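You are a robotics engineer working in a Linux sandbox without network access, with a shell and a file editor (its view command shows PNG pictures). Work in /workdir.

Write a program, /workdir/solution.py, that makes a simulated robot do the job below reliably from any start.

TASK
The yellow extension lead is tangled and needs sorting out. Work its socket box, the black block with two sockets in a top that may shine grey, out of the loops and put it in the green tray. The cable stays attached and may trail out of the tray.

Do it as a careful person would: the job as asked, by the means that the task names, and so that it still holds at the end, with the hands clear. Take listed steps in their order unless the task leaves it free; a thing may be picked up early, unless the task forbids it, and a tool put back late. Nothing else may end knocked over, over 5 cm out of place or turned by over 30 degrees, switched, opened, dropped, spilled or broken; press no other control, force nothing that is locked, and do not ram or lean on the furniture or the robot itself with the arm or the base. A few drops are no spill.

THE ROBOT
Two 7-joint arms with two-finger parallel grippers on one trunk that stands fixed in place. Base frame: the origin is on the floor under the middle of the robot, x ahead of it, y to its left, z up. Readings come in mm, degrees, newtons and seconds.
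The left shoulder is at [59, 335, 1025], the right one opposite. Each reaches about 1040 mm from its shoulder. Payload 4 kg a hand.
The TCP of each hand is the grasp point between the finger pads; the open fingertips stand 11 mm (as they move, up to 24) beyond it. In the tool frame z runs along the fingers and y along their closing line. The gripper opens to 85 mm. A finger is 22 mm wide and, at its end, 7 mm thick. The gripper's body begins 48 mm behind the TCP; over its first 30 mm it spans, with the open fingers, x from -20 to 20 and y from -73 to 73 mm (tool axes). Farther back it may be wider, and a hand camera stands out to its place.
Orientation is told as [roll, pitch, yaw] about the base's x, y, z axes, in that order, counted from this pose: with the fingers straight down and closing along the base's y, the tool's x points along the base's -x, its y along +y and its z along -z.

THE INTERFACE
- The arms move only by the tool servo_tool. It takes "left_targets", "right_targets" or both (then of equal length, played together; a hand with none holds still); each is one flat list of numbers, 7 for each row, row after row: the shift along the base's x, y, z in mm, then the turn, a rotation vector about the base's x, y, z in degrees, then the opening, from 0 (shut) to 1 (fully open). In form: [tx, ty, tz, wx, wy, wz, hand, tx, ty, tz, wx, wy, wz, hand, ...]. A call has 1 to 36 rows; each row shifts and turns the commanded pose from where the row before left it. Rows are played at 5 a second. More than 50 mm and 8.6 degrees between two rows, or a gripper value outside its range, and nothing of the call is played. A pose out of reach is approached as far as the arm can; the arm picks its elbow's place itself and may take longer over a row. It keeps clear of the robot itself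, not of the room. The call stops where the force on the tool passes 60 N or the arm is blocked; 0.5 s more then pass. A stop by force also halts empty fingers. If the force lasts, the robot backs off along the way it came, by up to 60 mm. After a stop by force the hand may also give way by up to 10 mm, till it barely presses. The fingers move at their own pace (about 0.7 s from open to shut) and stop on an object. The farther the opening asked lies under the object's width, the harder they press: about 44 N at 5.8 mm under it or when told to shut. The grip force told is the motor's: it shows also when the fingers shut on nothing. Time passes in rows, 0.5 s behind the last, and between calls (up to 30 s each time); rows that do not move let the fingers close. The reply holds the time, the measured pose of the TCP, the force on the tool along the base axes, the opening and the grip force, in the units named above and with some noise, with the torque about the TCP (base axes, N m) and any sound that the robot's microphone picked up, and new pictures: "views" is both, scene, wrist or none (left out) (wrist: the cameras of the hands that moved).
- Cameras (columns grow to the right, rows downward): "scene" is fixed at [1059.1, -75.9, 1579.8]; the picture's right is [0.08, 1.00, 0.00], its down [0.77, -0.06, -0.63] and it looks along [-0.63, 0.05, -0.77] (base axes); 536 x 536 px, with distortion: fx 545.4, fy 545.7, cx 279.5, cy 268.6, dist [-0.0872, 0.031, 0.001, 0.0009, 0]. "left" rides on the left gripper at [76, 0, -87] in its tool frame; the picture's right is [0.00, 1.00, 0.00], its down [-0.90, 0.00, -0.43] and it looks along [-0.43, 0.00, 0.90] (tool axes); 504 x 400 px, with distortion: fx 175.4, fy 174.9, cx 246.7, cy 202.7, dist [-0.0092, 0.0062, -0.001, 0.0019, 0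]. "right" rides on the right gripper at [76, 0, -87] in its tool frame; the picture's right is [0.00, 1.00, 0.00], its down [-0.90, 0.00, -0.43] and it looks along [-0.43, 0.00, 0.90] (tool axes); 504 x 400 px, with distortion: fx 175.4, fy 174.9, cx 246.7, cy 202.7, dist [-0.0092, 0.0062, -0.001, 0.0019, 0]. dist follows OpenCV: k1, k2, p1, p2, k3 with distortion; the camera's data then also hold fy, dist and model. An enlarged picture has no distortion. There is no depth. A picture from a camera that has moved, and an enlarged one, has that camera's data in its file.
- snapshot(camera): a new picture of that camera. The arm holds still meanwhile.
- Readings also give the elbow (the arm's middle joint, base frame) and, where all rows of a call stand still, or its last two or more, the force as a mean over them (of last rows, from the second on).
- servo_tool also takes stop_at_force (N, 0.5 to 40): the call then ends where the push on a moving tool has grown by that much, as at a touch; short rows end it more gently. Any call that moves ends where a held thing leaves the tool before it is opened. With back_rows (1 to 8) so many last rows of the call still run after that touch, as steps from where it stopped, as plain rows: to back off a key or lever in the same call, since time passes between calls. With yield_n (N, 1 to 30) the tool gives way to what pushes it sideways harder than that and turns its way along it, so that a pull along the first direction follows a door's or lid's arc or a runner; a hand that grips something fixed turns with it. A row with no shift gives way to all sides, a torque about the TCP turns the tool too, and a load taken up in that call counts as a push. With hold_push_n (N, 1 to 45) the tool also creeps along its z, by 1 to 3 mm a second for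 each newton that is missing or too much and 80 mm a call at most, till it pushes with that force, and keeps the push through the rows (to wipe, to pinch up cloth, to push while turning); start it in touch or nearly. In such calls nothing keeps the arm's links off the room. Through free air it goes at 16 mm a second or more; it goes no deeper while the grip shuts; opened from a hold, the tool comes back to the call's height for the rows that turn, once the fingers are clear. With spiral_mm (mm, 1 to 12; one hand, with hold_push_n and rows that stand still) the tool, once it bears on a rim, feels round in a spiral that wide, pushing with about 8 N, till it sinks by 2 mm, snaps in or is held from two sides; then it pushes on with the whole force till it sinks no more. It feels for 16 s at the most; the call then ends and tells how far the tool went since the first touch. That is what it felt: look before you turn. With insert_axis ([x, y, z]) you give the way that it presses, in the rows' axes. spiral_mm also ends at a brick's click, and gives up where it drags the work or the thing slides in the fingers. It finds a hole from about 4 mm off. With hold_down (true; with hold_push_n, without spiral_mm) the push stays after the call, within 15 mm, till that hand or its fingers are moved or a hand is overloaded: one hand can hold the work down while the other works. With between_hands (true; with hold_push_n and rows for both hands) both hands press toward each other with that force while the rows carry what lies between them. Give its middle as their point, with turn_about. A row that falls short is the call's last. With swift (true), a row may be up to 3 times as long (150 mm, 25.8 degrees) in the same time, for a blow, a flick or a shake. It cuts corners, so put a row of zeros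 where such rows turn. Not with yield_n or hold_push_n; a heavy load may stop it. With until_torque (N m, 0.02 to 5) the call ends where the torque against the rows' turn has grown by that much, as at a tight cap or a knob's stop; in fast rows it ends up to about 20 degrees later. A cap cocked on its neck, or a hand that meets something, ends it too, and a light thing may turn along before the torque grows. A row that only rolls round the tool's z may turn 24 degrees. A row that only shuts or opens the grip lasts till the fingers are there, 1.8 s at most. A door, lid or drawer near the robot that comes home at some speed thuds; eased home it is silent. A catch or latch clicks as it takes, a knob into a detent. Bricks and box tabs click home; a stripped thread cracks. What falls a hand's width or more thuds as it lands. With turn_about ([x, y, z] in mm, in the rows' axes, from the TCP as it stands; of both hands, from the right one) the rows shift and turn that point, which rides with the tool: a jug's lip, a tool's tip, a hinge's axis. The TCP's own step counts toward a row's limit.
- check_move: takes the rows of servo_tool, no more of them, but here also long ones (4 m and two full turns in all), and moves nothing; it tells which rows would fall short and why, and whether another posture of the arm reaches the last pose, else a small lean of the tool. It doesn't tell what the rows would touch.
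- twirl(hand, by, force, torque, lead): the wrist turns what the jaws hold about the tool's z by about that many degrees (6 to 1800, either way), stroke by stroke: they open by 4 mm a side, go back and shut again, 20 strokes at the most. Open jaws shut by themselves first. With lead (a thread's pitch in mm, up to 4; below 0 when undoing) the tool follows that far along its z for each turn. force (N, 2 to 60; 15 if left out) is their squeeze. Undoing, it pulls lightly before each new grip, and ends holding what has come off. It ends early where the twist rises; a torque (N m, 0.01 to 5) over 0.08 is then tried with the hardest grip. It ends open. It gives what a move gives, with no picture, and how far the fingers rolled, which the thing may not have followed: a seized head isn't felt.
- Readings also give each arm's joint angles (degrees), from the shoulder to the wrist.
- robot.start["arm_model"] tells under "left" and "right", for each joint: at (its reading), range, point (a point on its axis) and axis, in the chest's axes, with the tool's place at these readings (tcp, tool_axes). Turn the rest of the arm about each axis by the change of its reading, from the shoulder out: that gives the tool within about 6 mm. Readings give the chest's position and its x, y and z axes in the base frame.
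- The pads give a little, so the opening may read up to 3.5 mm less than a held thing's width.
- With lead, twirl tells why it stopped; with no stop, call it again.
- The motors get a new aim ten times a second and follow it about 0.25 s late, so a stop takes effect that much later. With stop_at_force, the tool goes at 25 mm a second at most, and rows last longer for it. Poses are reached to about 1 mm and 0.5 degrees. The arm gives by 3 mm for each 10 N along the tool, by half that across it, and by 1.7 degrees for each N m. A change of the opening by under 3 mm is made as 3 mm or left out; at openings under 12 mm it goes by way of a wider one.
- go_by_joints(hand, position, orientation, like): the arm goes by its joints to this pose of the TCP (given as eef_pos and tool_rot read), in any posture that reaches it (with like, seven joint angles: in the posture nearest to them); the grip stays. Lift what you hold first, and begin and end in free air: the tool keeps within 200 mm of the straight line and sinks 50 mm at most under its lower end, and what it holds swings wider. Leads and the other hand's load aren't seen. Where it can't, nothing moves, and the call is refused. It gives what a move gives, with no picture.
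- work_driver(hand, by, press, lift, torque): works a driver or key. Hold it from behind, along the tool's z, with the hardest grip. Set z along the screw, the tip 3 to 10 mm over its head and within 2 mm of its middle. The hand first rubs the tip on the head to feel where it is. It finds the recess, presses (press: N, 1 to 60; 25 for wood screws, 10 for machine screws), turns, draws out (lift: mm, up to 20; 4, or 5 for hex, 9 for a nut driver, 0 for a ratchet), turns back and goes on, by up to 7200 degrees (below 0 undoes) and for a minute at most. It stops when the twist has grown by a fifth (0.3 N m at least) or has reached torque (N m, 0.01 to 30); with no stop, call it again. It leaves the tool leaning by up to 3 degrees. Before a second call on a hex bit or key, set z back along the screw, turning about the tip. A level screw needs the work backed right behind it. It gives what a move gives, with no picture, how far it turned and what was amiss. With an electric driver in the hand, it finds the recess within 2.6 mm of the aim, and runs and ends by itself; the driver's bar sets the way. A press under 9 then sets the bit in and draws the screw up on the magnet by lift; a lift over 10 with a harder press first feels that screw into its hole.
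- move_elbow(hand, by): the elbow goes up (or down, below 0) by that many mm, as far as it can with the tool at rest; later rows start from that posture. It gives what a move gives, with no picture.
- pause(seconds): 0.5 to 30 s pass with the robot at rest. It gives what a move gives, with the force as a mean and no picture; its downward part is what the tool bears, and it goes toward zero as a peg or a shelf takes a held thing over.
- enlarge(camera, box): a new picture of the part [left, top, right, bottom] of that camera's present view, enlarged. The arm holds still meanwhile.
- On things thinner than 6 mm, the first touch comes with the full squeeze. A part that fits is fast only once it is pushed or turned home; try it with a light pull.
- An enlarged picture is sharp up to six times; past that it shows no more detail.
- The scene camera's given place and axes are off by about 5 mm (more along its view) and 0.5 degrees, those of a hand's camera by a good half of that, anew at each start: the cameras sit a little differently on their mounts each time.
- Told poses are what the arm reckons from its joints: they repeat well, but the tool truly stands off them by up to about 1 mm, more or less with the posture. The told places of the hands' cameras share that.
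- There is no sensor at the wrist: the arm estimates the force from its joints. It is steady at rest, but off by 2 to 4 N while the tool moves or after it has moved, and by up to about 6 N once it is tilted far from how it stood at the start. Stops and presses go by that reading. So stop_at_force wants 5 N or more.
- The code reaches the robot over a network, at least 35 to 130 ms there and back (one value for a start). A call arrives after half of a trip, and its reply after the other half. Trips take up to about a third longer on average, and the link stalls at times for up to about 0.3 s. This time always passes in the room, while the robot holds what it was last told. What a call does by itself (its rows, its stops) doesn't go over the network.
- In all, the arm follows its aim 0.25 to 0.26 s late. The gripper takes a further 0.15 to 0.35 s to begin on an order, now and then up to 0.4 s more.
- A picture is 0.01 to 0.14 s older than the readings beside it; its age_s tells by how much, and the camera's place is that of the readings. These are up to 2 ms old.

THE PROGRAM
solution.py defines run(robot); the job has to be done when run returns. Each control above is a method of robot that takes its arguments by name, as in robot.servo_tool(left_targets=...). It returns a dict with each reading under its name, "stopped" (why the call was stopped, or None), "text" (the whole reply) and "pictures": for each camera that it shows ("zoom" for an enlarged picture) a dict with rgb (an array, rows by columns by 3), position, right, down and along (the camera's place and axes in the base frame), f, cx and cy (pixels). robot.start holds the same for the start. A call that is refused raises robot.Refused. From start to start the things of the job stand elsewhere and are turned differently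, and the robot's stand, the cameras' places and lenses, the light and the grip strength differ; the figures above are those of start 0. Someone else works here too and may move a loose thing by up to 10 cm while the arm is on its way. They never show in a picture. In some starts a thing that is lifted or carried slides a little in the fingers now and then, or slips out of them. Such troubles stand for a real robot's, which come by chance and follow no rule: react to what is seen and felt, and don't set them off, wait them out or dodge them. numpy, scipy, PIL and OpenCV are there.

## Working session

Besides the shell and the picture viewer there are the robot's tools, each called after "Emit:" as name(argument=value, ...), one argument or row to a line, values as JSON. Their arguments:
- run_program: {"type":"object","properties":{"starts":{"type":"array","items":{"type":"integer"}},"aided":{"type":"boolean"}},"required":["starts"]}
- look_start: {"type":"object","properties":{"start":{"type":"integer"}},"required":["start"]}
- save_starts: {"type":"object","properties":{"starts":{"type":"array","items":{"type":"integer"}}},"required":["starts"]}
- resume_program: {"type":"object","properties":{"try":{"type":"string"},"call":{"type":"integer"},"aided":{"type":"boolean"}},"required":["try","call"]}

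Start 0 reads:
clock: 0.0
left_eef_pos: [494.3, 225.5, 989.0]
left_tool_rot: [0.0, 0.0, -0.1]
left_ft_force: [0.0, 0.0, 0.0]
left_ft_torque: [0.0, 0.0, 0.0]
left_finger_gap: 85.1
left_finger_force: 0.1
left_joint angles: [-10.3, 25.7, -35.2, 89.4, 15.5, 69.9, 152.4]
left_elbow: [234.9, 368.1, 1404.9]
right_eef_pos: [471.5, -271.1, 1053.1]
right_tool_rot: [0.0, 0.0, -0.1]
right_ft_force: [0.0, 0.0, 0.0]
right_ft_torque: [0.0, 0.0, 0.0]
right_finger_gap: 85.1
right_finger_force: 0.1
right_joint angles: [-37.8, 34.8, -79.5, 86.1, 34.2, 87.2, 138.7]
right_elbow: [239.0, -482.0, 1373.8]
chest position: [-0.0, 0.0, 1024.7]
chest axes: [[1.0, -0.0002, 0.0], [0.0002, 1.0, 0.0], [0.0, 0.0, 1.0]]
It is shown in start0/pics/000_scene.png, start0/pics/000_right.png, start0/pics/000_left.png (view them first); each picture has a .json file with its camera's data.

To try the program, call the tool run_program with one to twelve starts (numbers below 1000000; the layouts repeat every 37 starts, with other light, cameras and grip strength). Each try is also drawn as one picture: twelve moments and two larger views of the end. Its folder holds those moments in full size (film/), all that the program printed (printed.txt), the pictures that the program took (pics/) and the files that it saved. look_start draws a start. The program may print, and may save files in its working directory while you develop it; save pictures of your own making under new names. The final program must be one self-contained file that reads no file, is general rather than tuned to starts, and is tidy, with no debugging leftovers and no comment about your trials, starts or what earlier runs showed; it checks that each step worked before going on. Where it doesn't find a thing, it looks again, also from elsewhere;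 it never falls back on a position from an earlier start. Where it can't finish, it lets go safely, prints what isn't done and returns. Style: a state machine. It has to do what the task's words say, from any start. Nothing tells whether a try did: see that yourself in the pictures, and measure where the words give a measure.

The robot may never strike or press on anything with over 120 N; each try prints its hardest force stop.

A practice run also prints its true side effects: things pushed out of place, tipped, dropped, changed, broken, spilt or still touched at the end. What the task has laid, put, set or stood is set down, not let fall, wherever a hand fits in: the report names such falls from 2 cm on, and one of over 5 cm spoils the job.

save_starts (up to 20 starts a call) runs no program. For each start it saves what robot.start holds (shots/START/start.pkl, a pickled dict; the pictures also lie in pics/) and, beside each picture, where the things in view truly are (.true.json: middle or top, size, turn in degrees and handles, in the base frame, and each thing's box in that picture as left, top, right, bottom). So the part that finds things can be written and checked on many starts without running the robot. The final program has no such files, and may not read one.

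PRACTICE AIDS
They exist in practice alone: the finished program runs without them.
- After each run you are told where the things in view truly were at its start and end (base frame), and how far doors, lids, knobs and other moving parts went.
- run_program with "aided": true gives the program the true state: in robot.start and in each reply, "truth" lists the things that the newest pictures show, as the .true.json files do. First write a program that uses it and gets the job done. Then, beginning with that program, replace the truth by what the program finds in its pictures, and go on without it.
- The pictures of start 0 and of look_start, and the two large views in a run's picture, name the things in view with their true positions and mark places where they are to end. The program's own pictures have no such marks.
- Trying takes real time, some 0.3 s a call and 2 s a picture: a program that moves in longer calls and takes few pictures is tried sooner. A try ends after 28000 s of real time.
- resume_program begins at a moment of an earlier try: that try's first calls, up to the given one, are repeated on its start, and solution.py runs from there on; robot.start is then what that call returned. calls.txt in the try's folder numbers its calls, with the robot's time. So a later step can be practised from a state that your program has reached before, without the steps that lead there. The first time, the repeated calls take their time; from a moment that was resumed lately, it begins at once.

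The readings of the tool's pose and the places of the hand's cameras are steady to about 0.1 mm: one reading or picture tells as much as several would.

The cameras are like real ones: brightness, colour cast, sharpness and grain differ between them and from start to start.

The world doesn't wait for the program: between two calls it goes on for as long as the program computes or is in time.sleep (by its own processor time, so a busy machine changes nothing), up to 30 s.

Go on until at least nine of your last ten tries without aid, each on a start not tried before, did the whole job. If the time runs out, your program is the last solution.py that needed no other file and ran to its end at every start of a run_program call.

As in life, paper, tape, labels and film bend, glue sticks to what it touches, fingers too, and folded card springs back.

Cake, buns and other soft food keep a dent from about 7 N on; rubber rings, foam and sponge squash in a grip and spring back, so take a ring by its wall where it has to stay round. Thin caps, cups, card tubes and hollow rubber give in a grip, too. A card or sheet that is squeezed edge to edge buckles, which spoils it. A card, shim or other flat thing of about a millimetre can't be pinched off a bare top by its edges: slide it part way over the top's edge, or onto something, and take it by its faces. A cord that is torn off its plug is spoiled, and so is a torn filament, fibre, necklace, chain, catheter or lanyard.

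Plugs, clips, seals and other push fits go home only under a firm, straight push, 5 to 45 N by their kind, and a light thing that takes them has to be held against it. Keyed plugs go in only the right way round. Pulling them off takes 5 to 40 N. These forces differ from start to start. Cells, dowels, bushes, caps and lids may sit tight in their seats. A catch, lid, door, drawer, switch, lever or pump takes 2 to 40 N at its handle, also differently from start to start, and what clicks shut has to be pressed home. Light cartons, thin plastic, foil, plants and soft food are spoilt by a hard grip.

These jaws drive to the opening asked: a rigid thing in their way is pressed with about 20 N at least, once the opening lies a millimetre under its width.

```bash
cd /workdir; ls -laR . | head -50; cat start0/pics/*.json; nproc; python3 -c "import cv2, scipy, numpy; print(cv2.__version__, scipy.__version__, numpy.__version__)"; pip list 2>/dev/null
```

```text
.:
total 16
drwxr-xr-x  4 agent agent 4096 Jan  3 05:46 .
drwxr-xr-x 22 root  root  4096 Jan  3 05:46 ..
drwxr-xr-x  2 agent agent 4096 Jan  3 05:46 pics
drwxr-xr-x  3 agent agent 4096 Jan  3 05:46 start0

./pics:
total 8
drwxr-xr-x 2 agent agent 4096 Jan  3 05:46 .
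drwxr-xr-x 4 agent agent 4096 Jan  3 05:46 ..

./start0:
total 12
drwxr-xr-x 3 agent agent 4096 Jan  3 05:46 .
drwxr-xr-x 4 agent agent 4096 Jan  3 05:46 ..
drwxr-xr-x 2 agent agent 4096 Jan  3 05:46 pics

./start0/pics:
total 1124
drwxr-xr-x 2 agent agent   4096 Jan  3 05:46 .
drwxr-xr-x 3 agent agent   4096 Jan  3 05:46 ..
-rw-r--r-- 1 agent agent    267 Jan  1  1970 000_left.json
-rw-r--r-- 1 agent agent 306226 Jan  1  1970 000_left.png
-rw-r--r-- 1 agent agent    272 Jan  1  1970 000_right.json
-rw-r--r-- 1 agent agent 344172 Jan  1  1970 000_right.png
-rw-r--r-- 1 agent agent    272 Jan  1  1970 000_scene.json
-rw-r--r-- 1 agent agent 471208 Jan  1  1970 000_scene.png
{"position": [416.6, 225.0, 1075.9], "right": [0.001, 1.0, 0.0], "down": [0.9019, -0.001, 0.4319], "along": [0.4319, -0.0004, -0.9019], "f": 175.4, "cx": 246.7, "cy": 202.7, "fy": 174.9, "dist": [-0.0092, 0.0062, -0.001, 0.0019, 0], "model": "radial", "age_s": 0.038}{"position": [396.5, -271.8, 1141.0], "right": [0.0012, 1.0, -0.0004], "down": [0.9019, -0.0009, 0.432], "along": [0.432, -0.0009, -0.9019], "f": 175.4, "cx": 246.7, "cy": 202.7, "fy": 174.9, "dist": [-0.0092, 0.0062, -0.001, 0.0019, 0], "model": "radial", "age_s": 0.036}{"position": [1059.1, -75.9, 1579.8], "right": [0.0753, 0.9972, 0.0], "down": [0.7716, -0.0583, -0.6334], "along": [-0.6316, 0.0477, -0.7738], "f": 545.4, "cx": 279.5, "cy": 268.6, "fy": 545.7, "dist": [-0.0872, 0.031, 0.001, 0.0009, 0], "model": "radial", "age_s": 0.105}2
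4.12.0 1.16.1 2.3.5
```

View /workdir/start0/pics/000_scene.png

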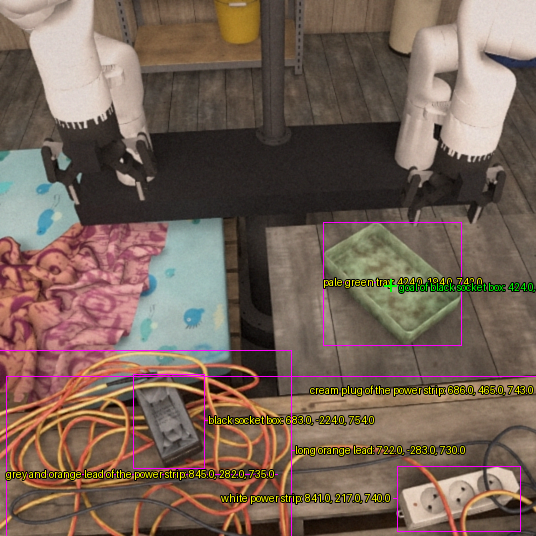

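View /workdir/start0/pics/000_right.png

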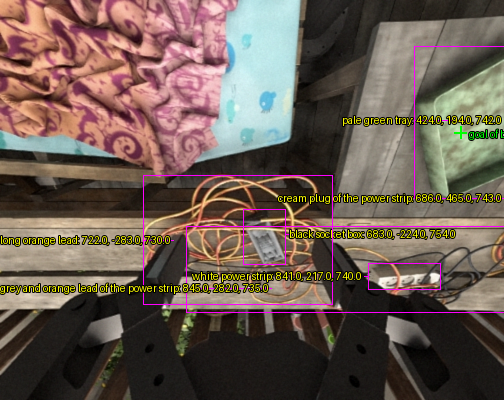

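View /workdir/start0/pics/000_left.png

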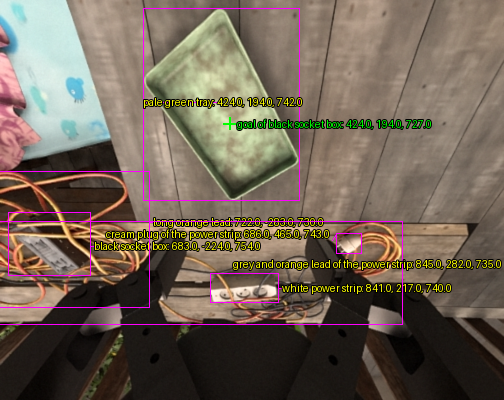

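Emit:
save_starts(
  starts=[0,1,2,3,4,5,6,7,8,9,10,11,12,13,14,15,16,17,18,19],
)

```text
shots/0: start.pkl, pics/000_scene.true.json, pics/000_right.true.json, pics/000_left.true.json
shots/1: start.pkl, pics/000_scene.true.json, pics/000_right.true.json, pics/000_left.true.json
shots/2: start.pkl, pics/000_scene.true.json, pics/000_right.true.json, pics/000_left.true.json
shots/3: start.pkl, pics/000_scene.true.json, pics/000_right.true.json, pics/000_left.true.json
shots/4: start.pkl, pics/000_scene.true.json, pics/000_right.true.json, pics/000_left.true.json
shots/5: start.pkl, pics/000_scene.true.json, pics/000_right.true.json, pics/000_left.true.json
shots/6: start.pkl, pics/000_scene.true.json, pics/000_right.true.json, pics/000_left.true.json
shots/7: start.pkl, pics/000_scene.true.json, pics/000_right.true.json, pics/000_left.true.json
shots/8: start.pkl, pics/000_scene.true.json, pics/000_right.true.json, pics/000_left.true.json
shots/9: start.pkl, pics/000_scene.true.json, pics/000_right.true.json, pics/000_left.true.json
shots/10: start.pkl, pics/000_scene.true.json, pics/000_right.true.json, pics/000_left.true.json
shots/11: start.pkl, pics/000_scene.true.json, pics/000_right.true.json, pics/000_left.true.json
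shots/12: start.pkl, pics/000_scene.true.json, pics/000_right.true.json, pics/000_left.true.json
shots/13: start.pkl, pics/000_scene.true.json, pics/000_right.true.json, pics/000_left.true.json
shots/14: start.pkl, pics/000_scene.true.json, pics/000_right.true.json, pics/000_left.true.json
shots/15: start.pkl, pics/000_scene.true.json, pics/000_right.true.json, pics/000_left.true.json
shots/16: start.pkl, pics/000_scene.true.json, pics/000_right.true.json, pics/000_left.true.json
shots/17: start.pkl, pics/000_scene.true.json, pics/000_right.true.json, pics/000_left.true.json
shots/18: start.pkl, pics/000_scene.true.json, pics/000_right.true.json, pics/000_left.true.json
shots/19: start.pkl, pics/000_scene.true.json, pics/000_right.true.json, pics/000_left.true.json
```

```bash
cd /workdir; ls -R shots | head -30; cat shots/0/pics/*scene*.true.json
```

```text
shots:
0
1
10
11
12
13
14
15
16
17
18
19
2
3
4
5
6
7
8
9

shots/0:
pics
start.pkl

shots/0/pics:
000_left.json
000_left.png
000_left.true.json
{"time_s": 0.0, "things": [{"name": "black socket box", "centre": [683.0, -224.0, 754.0], "size": [142.0, 66.0, 40.0], "yaw": -157.0, "tilt": 178, "foot_top_z": [731.0, 776.0], "box": [133, 374, 204, 468]}, {"name": "pale green tray", "centre": [424.0, 194.0, 742.0], "size": [240.0, 150.0, 45.0], "yaw": -148.0, "tilt": 0, "foot_top_z": [720.0, 765.0], "box": [323, 222, 461, 345]}, {"name": "cream plug of the power strip", "centre": [686.0, 465.0, 743.0], "size": [35.0, 37.0, 65.0], "yaw": -139.0, "tilt": 92, "foot_top_z": [720.0, 765.0], "box": [559, 381, 566, 399]}, {"name": "long orange lead", "centre": [722.0, -283.0, 730.0], "corners": [[951.0, -75.0, 726.0], [568.0, -80.0, 665.0], [666.0, -553.0, 724.0], [921.0, -553.0, 723.0]], "top_z": 779.0, "box": [-7, 350, 291, 556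]}, {"name": "white power strip", "centre": [841.0, 217.0, 740.0], "size": [193.0, 50.0, 40.0], "yaw": -82.0, "tilt": 0, "foot_top_z": [720.0, 760.0], "box": [397, 466, 520, 531]}, {"name": "grey and orange lead of the power strip", "centre": [845.0, 282.0, 735.0], "corners": [[823.0, -449.0, 733.0], [978.0, 463.0, 724.0], [654.0, 566.0, 723.0], [799.0, -460.0, 734.0]], "top_z": 772.0, "box": [6, 376, 566, 551]}]}
```

```bash
cd /workdir; cat > show.py <<'E'
import json,glob,pickle,sys
for s in range(20):
    T={}
    for c in ['scene','left','right']:
        for t in json.load(open(f'shots/{s}/pics/000_{c}.true.json'))['things']:
            T[t['name']]=t
    st=pickle.load(open(f'shots/{s}/start.pkl','rb'))
    print('==',s, st['left_eef_pos'],st['right_eef_pos'],st['pictures']['scene']['position'])
    for n,t in T.items():
        print('  ',n,{k:v for k,v in t.items() if k not in('name','box')})
E
python3 show.py; python3 -c "
import pickle
st=pickle.load(open('shots/0/start.pkl','rb'))
for k,v in st.items():
    if k!='pictures': print(k,v)
for k,v in st['pictures'].items(): print(k,{a:b for a,b in v.items() if a!='rgb'})
"
python3 -c "
from PIL import Image
for k in range(0,20,6):
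    ims=[Image.open(f'shots/{s}/pics/000_scene.png') for s in range(k,min(k+6,20))]
    W=Image.new('RGB',(536*3,536*2))
    for i,m in enumerate(ims): W.paste(m,(i%3*536,i//3*536))
    W.save(f'pics/sc{k}.png')
"
```

```text
== 0 [494.3, 225.5, 989.0] [471.5, -271.1, 1053.1] [1059.1  -75.9 1579.8]
   black socket box {'centre': [683.0, -224.0, 754.0], 'size': [142.0, 66.0, 40.0], 'yaw': -157.0, 'tilt': 178, 'foot_top_z': [731.0, 776.0]}
   pale green tray {'centre': [424.0, 194.0, 742.0], 'size': [240.0, 150.0, 45.0], 'yaw': -148.0, 'tilt': 0, 'foot_top_z': [720.0, 765.0]}
   cream plug of the power strip {'centre': [686.0, 465.0, 743.0], 'size': [35.0, 37.0, 65.0], 'yaw': -139.0, 'tilt': 92, 'foot_top_z': [720.0, 765.0]}
   long orange lead {'centre': [722.0, -283.0, 730.0], 'corners': [[951.0, -75.0, 726.0], [568.0, -80.0, 665.0], [666.0, -553.0, 724.0], [921.0, -553.0, 723.0]], 'top_z': 779.0}
   white power strip {'centre': [841.0, 217.0, 740.0], 'size': [193.0, 50.0, 40.0], 'yaw': -82.0, 'tilt': 0, 'foot_top_z': [720.0, 760.0]}
   grey and orange lead of the power strip {'centre': [845.0, 282.0, 735.0], 'corners': [[823.0, -449.0, 733.0], [978.0, 463.0, 724.0], [654.0, 566.0, 723.0], [799.0, -460.0, 734.0]], 'top_z': 772.0}
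== 1 [533.9, 328.5, 989.9] [436.6, -144.5, 1083.1] [ 753.   704.  1557.4]
   black socket box {'centre': [683.0, -224.0, 754.0], 'size': [142.0, 66.0, 40.0], 'yaw': -157.0, 'tilt': 178, 'foot_top_z': [731.0, 776.0]}
   pale green tray {'centre': [421.0, 313.0, 742.0], 'size': [240.0, 150.0, 45.0], 'yaw': 142.0, 'tilt': 0, 'foot_top_z': [720.0, 765.0]}
   cream plug of the power strip {'centre': [686.0, 465.0, 743.0], 'size': [35.0, 37.0, 65.0], 'yaw': -139.0, 'tilt': 92, 'foot_top_z': [720.0, 765.0]}
   grey and orange lead of the power strip {'centre': [845.0, 282.0, 735.0], 'corners': [[823.0, -449.0, 733.0], [978.0, 463.0, 724.0], [654.0, 566.0, 723.0], [799.0, -460.0, 734.0]], 'top_z': 772.0}
   white power strip {'centre': [841.0, 217.0, 740.0], 'size': [193.0, 50.0, 40.0], 'yaw': -82.0, 'tilt': 0, 'foot_top_z': [720.0, 760.0]}
== 2 [503.5, 203.5, 978.3] [461.9, -286.3, 1030.9] [1006.7 -469.8 1469.7]
   black socket box {'centre': [733.0, -224.0, 754.0], 'size': [142.0, 66.0, 40.0], 'yaw': -157.0, 'tilt': 178, 'foot_top_z': [731.0, 776.0]}
   pale green tray {'centre': [561.0, 144.0, 742.0], 'size': [240.0, 150.0, 45.0], 'yaw': -102.0, 'tilt': 0, 'foot_top_z': [720.0, 765.0]}
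   tool drawer {'centre': [453.0, 294.0, 606.0], 'handles': [[288.0, 294.0, 625.0]], 'moves': 'slides', 'axis': [-1.0, 0.0, 0.0], 'now': 0.0, 'shut_open': [0.0, 260.0]}
   cream plug of the power strip {'centre': [736.0, 465.0, 743.0], 'size': [35.0, 37.0, 65.0], 'yaw': -139.0, 'tilt': 92, 'foot_top_z': [720.0, 765.0]}
   long orange lead {'centre': [772.0, -283.0, 730.0], 'corners': [[1001.0, -75.0, 726.0], [618.0, -80.0, 665.0], [716.0, -553.0, 724.0], [971.0, -553.0, 723.0]], 'top_z': 779.0}
== 3 [533.4, 270.5, 1017.1] [523.4, -146.4, 1017.2] [1080.9  -33.5 1705.4]
   black socket box {'centre': [733.0, -224.0, 754.0], 'size': [142.0, 66.0, 40.0], 'yaw': -157.0, 'tilt': 178, 'foot_top_z': [731.0, 776.0]}
   pale green tray {'centre': [474.0, 431.0, 742.0], 'size': [240.0, 150.0, 45.0], 'yaw': -73.0, 'tilt': 0, 'foot_top_z': [720.0, 765.0]}
   cream plug of the power strip {'centre': [736.0, 465.0, 743.0], 'size': [35.0, 37.0, 65.0], 'yaw': -139.0, 'tilt': 92, 'foot_top_z': [720.0, 765.0]}
   long orange lead {'centre': [772.0, -283.0, 730.0], 'corners': [[1001.0, -75.0, 726.0], [618.0, -80.0, 665.0], [716.0, -553.0, 724.0], [971.0, -553.0, 723.0]], 'top_z': 779.0}
== 4 [466.4, 279.3, 1048.1] [517.9, -163.5, 1023.0] [1043.4 -774.  1734.7]
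   black socket box {'centre': [733.0, -224.0, 754.0], 'size': [142.0, 66.0, 40.0], 'yaw': -157.0, 'tilt': 178, 'foot_top_z': [731.0, 776.0]}
   pale green tray {'centre': [426.0, 379.0, 742.0], 'size': [240.0, 150.0, 45.0], 'yaw': 125.0, 'tilt': 0, 'foot_top_z': [720.0, 765.0]}
   long orange lead {'centre': [772.0, -283.0, 730.0], 'corners': [[1001.0, -75.0, 726.0], [618.0, -80.0, 665.0], [716.0, -553.0, 724.0], [971.0, -553.0, 723.0]], 'top_z': 779.0}
   cream plug of the power strip {'centre': [736.0, 465.0, 743.0], 'size': [35.0, 37.0, 65.0], 'yaw': -139.0, 'tilt': 92, 'foot_top_z': [720.0, 765.0]}
== 5 [492.8, 229.5, 1042.2] [410.3, -206.3, 1078.4] [ 736.3  513.6 1639.6]
   black socket box {'centre': [733.0, -224.0, 754.0], 'size': [142.0, 66.0, 40.0], 'yaw': -157.0, 'tilt': 178, 'foot_top_z': [731.0, 776.0]}
   pale green tray {'centre': [472.0, 213.0, 742.0], 'size': [240.0, 150.0, 45.0], 'yaw': -152.0, 'tilt': 0, 'foot_top_z': [720.0, 765.0]}
   tool drawer {'centre': [453.0, 294.0, 606.0], 'handles': [[288.0, 294.0, 625.0]], 'moves': 'slides', 'axis': [-1.0, 0.0, 0.0], 'now': 0.0, 'shut_open': [0.0, 260.0]}
== 6 [429.2, 166.9, 1060.1] [513.0, -180.1, 1043.5] [ 906.2  582.8 1509.5]
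   black socket box {'centre': [733.0, -224.0, 754.0], 'size': [142.0, 66.0, 40.0], 'yaw': -157.0, 'tilt': 178, 'foot_top_z': [731.0, 776.0]}
   pale green tray {'centre': [454.0, 207.0, 742.0], 'size': [240.0, 150.0, 45.0], 'yaw': 99.0, 'tilt': 0, 'foot_top_z': [720.0, 765.0]}
   long orange lead {'centre': [772.0, -283.0, 730.0], 'corners': [[1001.0, -75.0, 726.0], [618.0, -80.0, 665.0], [716.0, -553.0, 724.0], [971.0, -553.0, 723.0]], 'top_z': 779.0}
== 7 [481.5, 251.7, 1049.8] [436.5, -144.6, 1081.0] [1062.   -63.5 1616.8]
   black socket box {'centre': [683.0, -224.0, 754.0], 'size': [142.0, 66.0, 40.0], 'yaw': -157.0, 'tilt': 178, 'foot_top_z': [731.0, 776.0]}
   pale green tray {'centre': [322.0, 295.0, 742.0], 'size': [240.0, 150.0, 45.0], 'yaw': -86.0, 'tilt': 0, 'foot_top_z': [720.0, 765.0]}
   cream plug of the power strip {'centre': [686.0, 465.0, 743.0], 'size': [35.0, 37.0, 65.0], 'yaw': -139.0, 'tilt': 92, 'foot_top_z': [720.0, 765.0]}
== 8 [505.5, 199.2, 1038.2] [494.6, -224.9, 1022.3] [1063.8 -510.1 1517.1]
   black socket box {'centre': [733.0, -324.0, 754.0], 'size': [142.0, 66.0, 40.0], 'yaw': -157.0, 'tilt': 178, 'foot_top_z': [731.0, 776.0]}
   pale green tray {'centre': [479.0, 309.0, 742.0], 'size': [240.0, 150.0, 45.0], 'yaw': 76.0, 'tilt': 0, 'foot_top_z': [720.0, 765.0]}
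   cream plug of the power strip {'centre': [736.0, 365.0, 743.0], 'size': [35.0, 37.0, 65.0], 'yaw': -139.0, 'tilt': 92, 'foot_top_z': [720.0, 765.0]}
   long orange lead {'centre': [772.0, -383.0, 730.0], 'corners': [[1001.0, -174.0, 726.0], [618.0, -180.0, 665.0], [716.0, -653.0, 724.0], [971.0, -652.0, 723.0]], 'top_z': 779.0}
== 9 [494.1, 224.7, 978.9] [484.7, -245.9, 1052.8] [ 788.9  764.  1330.7]
   black socket box {'centre': [683.0, -224.0, 754.0], 'size': [142.0, 66.0, 40.0], 'yaw': -157.0, 'tilt': 178, 'foot_top_z': [731.0, 776.0]}
   pale green tray {'centre': [526.0, 243.0, 742.0], 'size': [240.0, 150.0, 45.0], 'yaw': -90.0, 'tilt': 0, 'foot_top_z': [720.0, 765.0]}
   cream plug of the power strip {'centre': [686.0, 465.0, 743.0], 'size': [35.0, 37.0, 65.0], 'yaw': -139.0, 'tilt': 92, 'foot_top_z': [720.0, 765.0]}
   tool drawer {'centre': [403.0, 294.0, 606.0], 'handles': [[238.0, 294.0, 625.0]], 'moves': 'slides', 'axis': [-1.0, 0.0, 0.0], 'now': 0.0, 'shut_open': [0.0, 260.0]}
   long orange lead {'centre': [722.0, -283.0, 730.0], 'corners': [[951.0, -75.0, 726.0], [568.0, -80.0, 665.0], [666.0, -553.0, 724.0], [921.0, -553.0, 723.0]], 'top_z': 779.0}
   white power strip {'centre': [841.0, 217.0, 740.0], 'size': [193.0, 50.0, 40.0], 'yaw': -82.0, 'tilt': 0, 'foot_top_z': [720.0, 760.0]}
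   grey and orange lead of the power strip {'centre': [845.0, 282.0, 735.0], 'corners': [[823.0, -449.0, 733.0], [978.0, 463.0, 724.0], [654.0, 566.0, 723.0], [799.0, -460.0, 734.0]], 'top_z': 772.0}
== 10 [500.0, 212.3, 997.2] [299.5, -582.0, 1072.0] [1146.6   36.  1633.2]
   black socket box {'centre': [733.0, -224.0, 754.0], 'size': [142.0, 66.0, 40.0], 'yaw': -157.0, 'tilt': 178, 'foot_top_z': [731.0, 776.0]}
   pale green tray {'centre': [490.0, 167.0, 742.0], 'size': [240.0, 150.0, 45.0], 'yaw': 148.0, 'tilt': 0, 'foot_top_z': [720.0, 765.0]}
   tool drawer {'centre': [453.0, 294.0, 606.0], 'handles': [[288.0, 294.0, 625.0]], 'moves': 'slides', 'axis': [-1.0, 0.0, 0.0], 'now': 0.0, 'shut_open': [0.0, 260.0]}
   cream plug of the power strip {'centre': [736.0, 465.0, 743.0], 'size': [35.0, 37.0, 65.0], 'yaw': -139.0, 'tilt': 92, 'foot_top_z': [720.0, 765.0]}
== 11 [545.3, 309.6, 993.8] [438.0, -616.5, 1009.7] [1007.8 -492.2 1723.9]
   black socket box {'centre': [733.0, -224.0, 754.0], 'size': [142.0, 66.0, 40.0], 'yaw': -157.0, 'tilt': 178, 'foot_top_z': [731.0, 776.0]}
   pale green tray {'centre': [464.0, 358.0, 742.0], 'size': [240.0, 150.0, 45.0], 'yaw': 172.0, 'tilt': 0, 'foot_top_z': [720.0, 765.0]}
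   cream plug of the power strip {'centre': [736.0, 465.0, 743.0], 'size': [35.0, 37.0, 65.0], 'yaw': -139.0, 'tilt': 92, 'foot_top_z': [720.0, 765.0]}
   grey and orange lead of the power strip {'centre': [895.0, 282.0, 735.0], 'corners': [[873.0, -449.0, 733.0], [1028.0, 463.0, 724.0], [704.0, 566.0, 723.0], [849.0, -460.0, 734.0]], 'top_z': 772.0}
   white power strip {'centre': [891.0, 217.0, 740.0], 'size': [193.0, 50.0, 40.0], 'yaw': -82.0, 'tilt': 0, 'foot_top_z': [720.0, 760.0]}
== 12 [446.5, 110.0, 1062.5] [478.5, -258.3, 1070.4] [ 250.5  703.1 1350.4]
   black socket box {'centre': [733.0, -224.0, 754.0], 'size': [142.0, 66.0, 40.0], 'yaw': -157.0, 'tilt': 178, 'foot_top_z': [731.0, 776.0]}
   pale green tray {'centre': [436.0, 145.0, 742.0], 'size': [240.0, 150.0, 45.0], 'yaw': 11.0, 'tilt': 0, 'foot_top_z': [720.0, 765.0]}
== 13 [489.9, 233.4, 1048.9] [514.0, -178.3, 1013.0] [ 893.   494.8 1713. ]
   black socket box {'centre': [733.0, -224.0, 754.0], 'size': [142.0, 66.0, 40.0], 'yaw': -157.0, 'tilt': 178, 'foot_top_z': [731.0, 776.0]}
   pale green tray {'centre': [385.0, 353.0, 742.0], 'size': [240.0, 150.0, 45.0], 'yaw': -72.0, 'tilt': 0, 'foot_top_z': [720.0, 765.0]}
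   long orange lead {'centre': [772.0, -283.0, 730.0], 'corners': [[1001.0, -75.0, 726.0], [618.0, -80.0, 665.0], [716.0, -553.0, 724.0], [971.0, -553.0, 723.0]], 'top_z': 779.0}
   tool drawer {'centre': [453.0, 294.0, 606.0], 'handles': [[288.0, 294.0, 625.0]], 'moves': 'slides', 'axis': [-1.0, 0.0, 0.0], 'now': 0.0, 'shut_open': [0.0, 260.0]}
== 14 [426.2, 172.6, 1071.8] [488.9, -237.1, 1039.7] [ 937.1  860.2 1716.9]
   black socket box {'centre': [683.0, -224.0, 754.0], 'size': [142.0, 66.0, 40.0], 'yaw': -157.0, 'tilt': 178, 'foot_top_z': [731.0, 776.0]}
   pale green tray {'centre': [499.0, 267.0, 742.0], 'size': [240.0, 150.0, 45.0], 'yaw': 3.0, 'tilt': 0, 'foot_top_z': [720.0, 765.0]}
   long orange lead {'centre': [722.0, -283.0, 730.0], 'corners': [[951.0, -75.0, 726.0], [568.0, -80.0, 665.0], [666.0, -553.0, 724.0], [921.0, -553.0, 723.0]], 'top_z': 779.0}
== 15 [491.6, 231.0, 1070.6] [526.4, -134.6, 1019.3] [ 867.2  593.6 1642.5]
   black socket box {'centre': [733.0, -224.0, 754.0], 'size': [142.0, 66.0, 40.0], 'yaw': -157.0, 'tilt': 178, 'foot_top_z': [731.0, 776.0]}
   pale green tray {'centre': [431.0, 324.0, 742.0], 'size': [240.0, 150.0, 45.0], 'yaw': 64.0, 'tilt': 0, 'foot_top_z': [720.0, 765.0]}
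   long orange lead {'centre': [772.0, -283.0, 730.0], 'corners': [[1001.0, -75.0, 726.0], [618.0, -80.0, 665.0], [716.0, -553.0, 724.0], [971.0, -553.0, 723.0]], 'top_z': 779.0}
== 16 [499.0, 215.8, 1034.0] [471.1, -271.1, 1051.8] [ 818.3 -462.3 1591.5]
   black socket box {'centre': [733.0, -224.0, 754.0], 'size': [142.0, 66.0, 40.0], 'yaw': -157.0, 'tilt': 178, 'foot_top_z': [731.0, 776.0]}
   pale green tray {'centre': [525.0, 136.0, 742.0], 'size': [240.0, 150.0, 45.0], 'yaw': 137.0, 'tilt': 0, 'foot_top_z': [720.0, 765.0]}
   tool drawer {'centre': [453.0, 294.0, 606.0], 'handles': [[288.0, 294.0, 625.0]], 'moves': 'slides', 'axis': [-1.0, 0.0, 0.0], 'now': 0.0, 'shut_open': [0.0, 260.0]}
   long orange lead {'centre': [772.0, -283.0, 730.0], 'corners': [[1001.0, -75.0, 726.0], [618.0, -80.0, 665.0], [716.0, -553.0, 724.0], [971.0, -553.0, 723.0]], 'top_z': 779.0}
== 17 [521.6, 153.6, 978.6] [533.9, -330.2, 1005.8] [ 882.3  484.9 1501.7]
   black socket box {'centre': [733.0, -224.0, 754.0], 'size': [142.0, 66.0, 40.0], 'yaw': -157.0, 'tilt': 178, 'foot_top_z': [731.0, 776.0]}
   pale green tray {'centre': [473.0, 129.0, 742.0], 'size': [240.0, 150.0, 45.0], 'yaw': -49.0, 'tilt': 0, 'foot_top_z': [720.0, 765.0]}
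   long orange lead {'centre': [772.0, -283.0, 730.0], 'corners': [[1001.0, -75.0, 726.0], [618.0, -80.0, 665.0], [716.0, -553.0, 724.0], [971.0, -553.0, 723.0]], 'top_z': 779.0}
   tool drawer {'centre': [453.0, 294.0, 606.0], 'handles': [[288.0, 294.0, 625.0]], 'moves': 'slides', 'axis': [-1.0, 0.0, 0.0], 'now': 0.0, 'shut_open': [0.0, 260.0]}
   white power strip {'centre': [891.0, 217.0, 740.0], 'size': [193.0, 50.0, 40.0], 'yaw': -82.0, 'tilt': 0, 'foot_top_z': [720.0, 760.0]}
   cream plug of the power strip {'centre': [736.0, 465.0, 743.0], 'size': [35.0, 37.0, 65.0], 'yaw': -139.0, 'tilt': 92, 'foot_top_z': [720.0, 765.0]}
== 18 [497.2, 219.5, 1059.9] [497.4, -218.6, 1027.6] [ 178.3  688.2 1404.4]
   black socket box {'centre': [683.0, -224.0, 754.0], 'size': [142.0, 66.0, 40.0], 'yaw': -157.0, 'tilt': 178, 'foot_top_z': [731.0, 776.0]}
   pale green tray {'centre': [440.0, 184.0, 742.0], 'size': [240.0, 150.0, 45.0], 'yaw': -96.0, 'tilt': 0, 'foot_top_z': [720.0, 765.0]}
   long orange lead {'centre': [722.0, -283.0, 730.0], 'corners': [[951.0, -75.0, 726.0], [568.0, -80.0, 665.0], [666.0, -553.0, 724.0], [921.0, -553.0, 723.0]], 'top_z': 779.0}
   cream plug of the power strip {'centre': [686.0, 465.0, 743.0], 'size': [35.0, 37.0, 65.0], 'yaw': -139.0, 'tilt': 92, 'foot_top_z': [720.0, 765.0]}
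== 19 [374.4, 38.9, 1038.5] [452.4, -375.1, 1036.5] [ 931.4  435.9 1369. ]
   black socket box {'centre': [683.0, -274.0, 754.0], 'size': [142.0, 66.0, 40.0], 'yaw': -157.0, 'tilt': 178, 'foot_top_z': [731.0, 776.0]}
   pale green tray {'centre': [329.0, 19.0, 742.0], 'size': [240.0, 150.0, 45.0], 'yaw': -96.0, 'tilt': 0, 'foot_top_z': [720.0, 765.0]}
   long orange lead {'centre': [722.0, -333.0, 730.0], 'corners': [[951.0, -125.0, 726.0], [568.0, -130.0, 665.0], [666.0, -603.0, 724.0], [921.0, -603.0, 723.0]], 'top_z': 779.0}
stopped None
text clock: 0.0
left_eef_pos: [494.3, 225.5, 989.0]
left_tool_rot: [0.0, 0.0, -0.1]
left_ft_force: [0.0, 0.0, 0.0]
left_ft_torque: [0.0, 0.0, 0.0]
left_finger_gap: 85.1
left_finger_force: 0.1
left_joint angles: [-10.3, 25.7, -35.2, 89.4, 15.5, 69.9, 152.4]
left_elbow: [234.9, 368.1, 1404.9]
right_eef_pos: [471.5, -271.1, 1053.1]
right_tool_rot: [0.0, 0.0, -0.1]
right_ft_force: [0.0, 0.0, 0.0]
right_ft_torque: [0.0, 0.0, 0.0]
right_finger_gap: 85.1
right_finger_force: 0.1
right_joint angles: [-37.8, 34.8, -79.5, 86.1, 34.2, 87.2, 138.7]
right_elbow: [239.0, -482.0, 1373.8]
chest position: [-0.0, 0.0, 1024.7]
chest axes: [[1.0, -0.0002, 0.0], [0.0002, 1.0, 0.0], [0.0, 0.0, 1.0]]
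clock 0.0
left_eef_pos [494.3, 225.5, 989.0]
left_tool_rot [0.0, 0.0, -0.1]
left_ft_force [0.0, 0.0, 0.0]
left_ft_torque [0.0, 0.0, 0.0]
left_finger_gap 85.1
left_finger_force 0.1
left_joint angles [-10.3, 25.7, -35.2, 89.4, 15.5, 69.9, 152.4]
left_elbow [234.9, 368.1, 1404.9]
right_eef_pos [471.5, -271.1, 1053.1]
right_tool_rot [0.0, 0.0, -0.1]
right_ft_force [0.0, 0.0, 0.0]
right_ft_torque [0.0, 0.0, 0.0]
right_finger_gap 85.1
right_finger_force 0.1
right_joint angles [-37.8, 34.8, -79.5, 86.1, 34.2, 87.2, 138.7]
right_elbow [239.0, -482.0, 1373.8]
chest position [-0.0, 0.0, 1024.7]
chest axes [[1.0, -0.0002, 0.0], [0.0002, 1.0, 0.0], [0.0, 0.0, 1.0]]
arm_model {'left': {'at': [-10.27, 25.72, -35.22, 89.35, 15.47, 69.86, 152.41], 'range': [[-175.0, 175.0], [-126.0, 126.0], [-175.0, 175.0], [2.0, 145.0], [-175.0, 175.0], [-117.0, 117.0], [-175.0, 175.0]], 'point': [[60.0, 330.0, -128.4], [59.0, 335.3, 0.0], [147.8, 357.8, 189.5], [235.3, 368.4, 380.7], [406.3, 272.0, 310.5], [494.3, 225.7, 274.0], [494.3, 225.6, 106.6]], 'axis': [[0.0, 0.0, -1.0], [-0.1783, 0.984, 0.0], [0.4271, 0.0774, 0.9009], [0.3656, 0.8965, -0.2503], [0.8318, -0.4353, -0.3443], [0.4638, 0.886, 0.0002], [0.0001, 0.0001, -1.0]], 'slides': [False, False, False, False, False, False, False], 'tcp': [494.3, 225.6, -35.5], 'tool_axes': [[-1.0, 0.0007, -0.0001], [0.0007, 1.0, 0.0001], [0.0001, 0.0001, -1.0]]}, 'right': {'at': [-37.82, 34.77, -79.47, 86.09, 34.17, 87.24, 138.66], 'range': [[-175.0, 175.0], [-126.0, 126.0], [-175.0, 175.0], [2.0, 145.0], [-175.0, 175.0], [-117.0, 117.0], [-175.0, 175.0]], 'point': [[60.0, -330.0, -128.4], [56.7, -334.2, 0.0], [147.6, -412.8, 172.8], [239.0, -482.3, 349.2], [392.1, -340.9, 342.8], [471.4, -270.9, 337.7], [471.4, -270.8, 170.3]], 'axis': [[0.0, 0.0, 1.0], [0.6132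, 0.7899, 0.0], [-0.4505, 0.3497, -0.8215], [-0.526, 0.6395, 0.5607], [-0.7505, -0.6591, 0.0479], [-0.6599, 0.7513, -0.0005], [-0.0005, 0.0002, 1.0]], 'slides': [False, False, False, False, False, False, False], 'tcp': [471.5, -270.8, 28.2], 'tool_axes': [[-1.0, 0.0009, -0.0005], [0.0009, 1.0, -0.0002], [0.0005, -0.0002, -1.0]]}}
scene {'position': array([1059.1,  -75.9, 1579.8]), 'right': array([0.0753, 0.9972, 0.    ]), 'down': array([ 0.7716, -0.0583, -0.6334]), 'along': array([-0.6316,  0.0477, -0.7738]), 'f': 545.4, 'cx': 279.5, 'cy': 268.6, 'fy': 545.7, 'dist': array([-0.0872,  0.031 ,  0.001 ,  0.0009,  0.    ]), 'model': 'radial', 'age_s': 0.105}
right {'position': array([ 396.5, -271.8, 1141. ]), 'right': array([ 1.2e-03,  1.0e+00, -4.0e-04]), 'down': array([ 9.019e-01, -9.000e-04,  4.320e-01]), 'along': array([ 4.320e-01, -9.000e-04, -9.019e-01]), 'f': 175.4, 'cx': 246.7, 'cy': 202.7, 'fy': 174.9, 'dist': array([-0.0092,  0.0062, -0.001 ,  0.0019,  0.    ]), 'model': 'radial', 'age_s': 0.036}
left {'position': array([ 416.6,  225. , 1075.9]), 'right': array([0.001, 1.   , 0.   ]), 'down': array([ 0.9019, -0.001 ,  0.4319]), 'along': array([ 4.319e-01, -4.000e-04, -9.019e-01]), 'f': 175.4, 'cx': 246.7, 'cy': 202.7, 'fy': 174.9, 'dist': array([-0.0092,  0.0062, -0.001 ,  0.0019,  0.    ]), 'model': 'radial', 'age_s': 0.038}
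```

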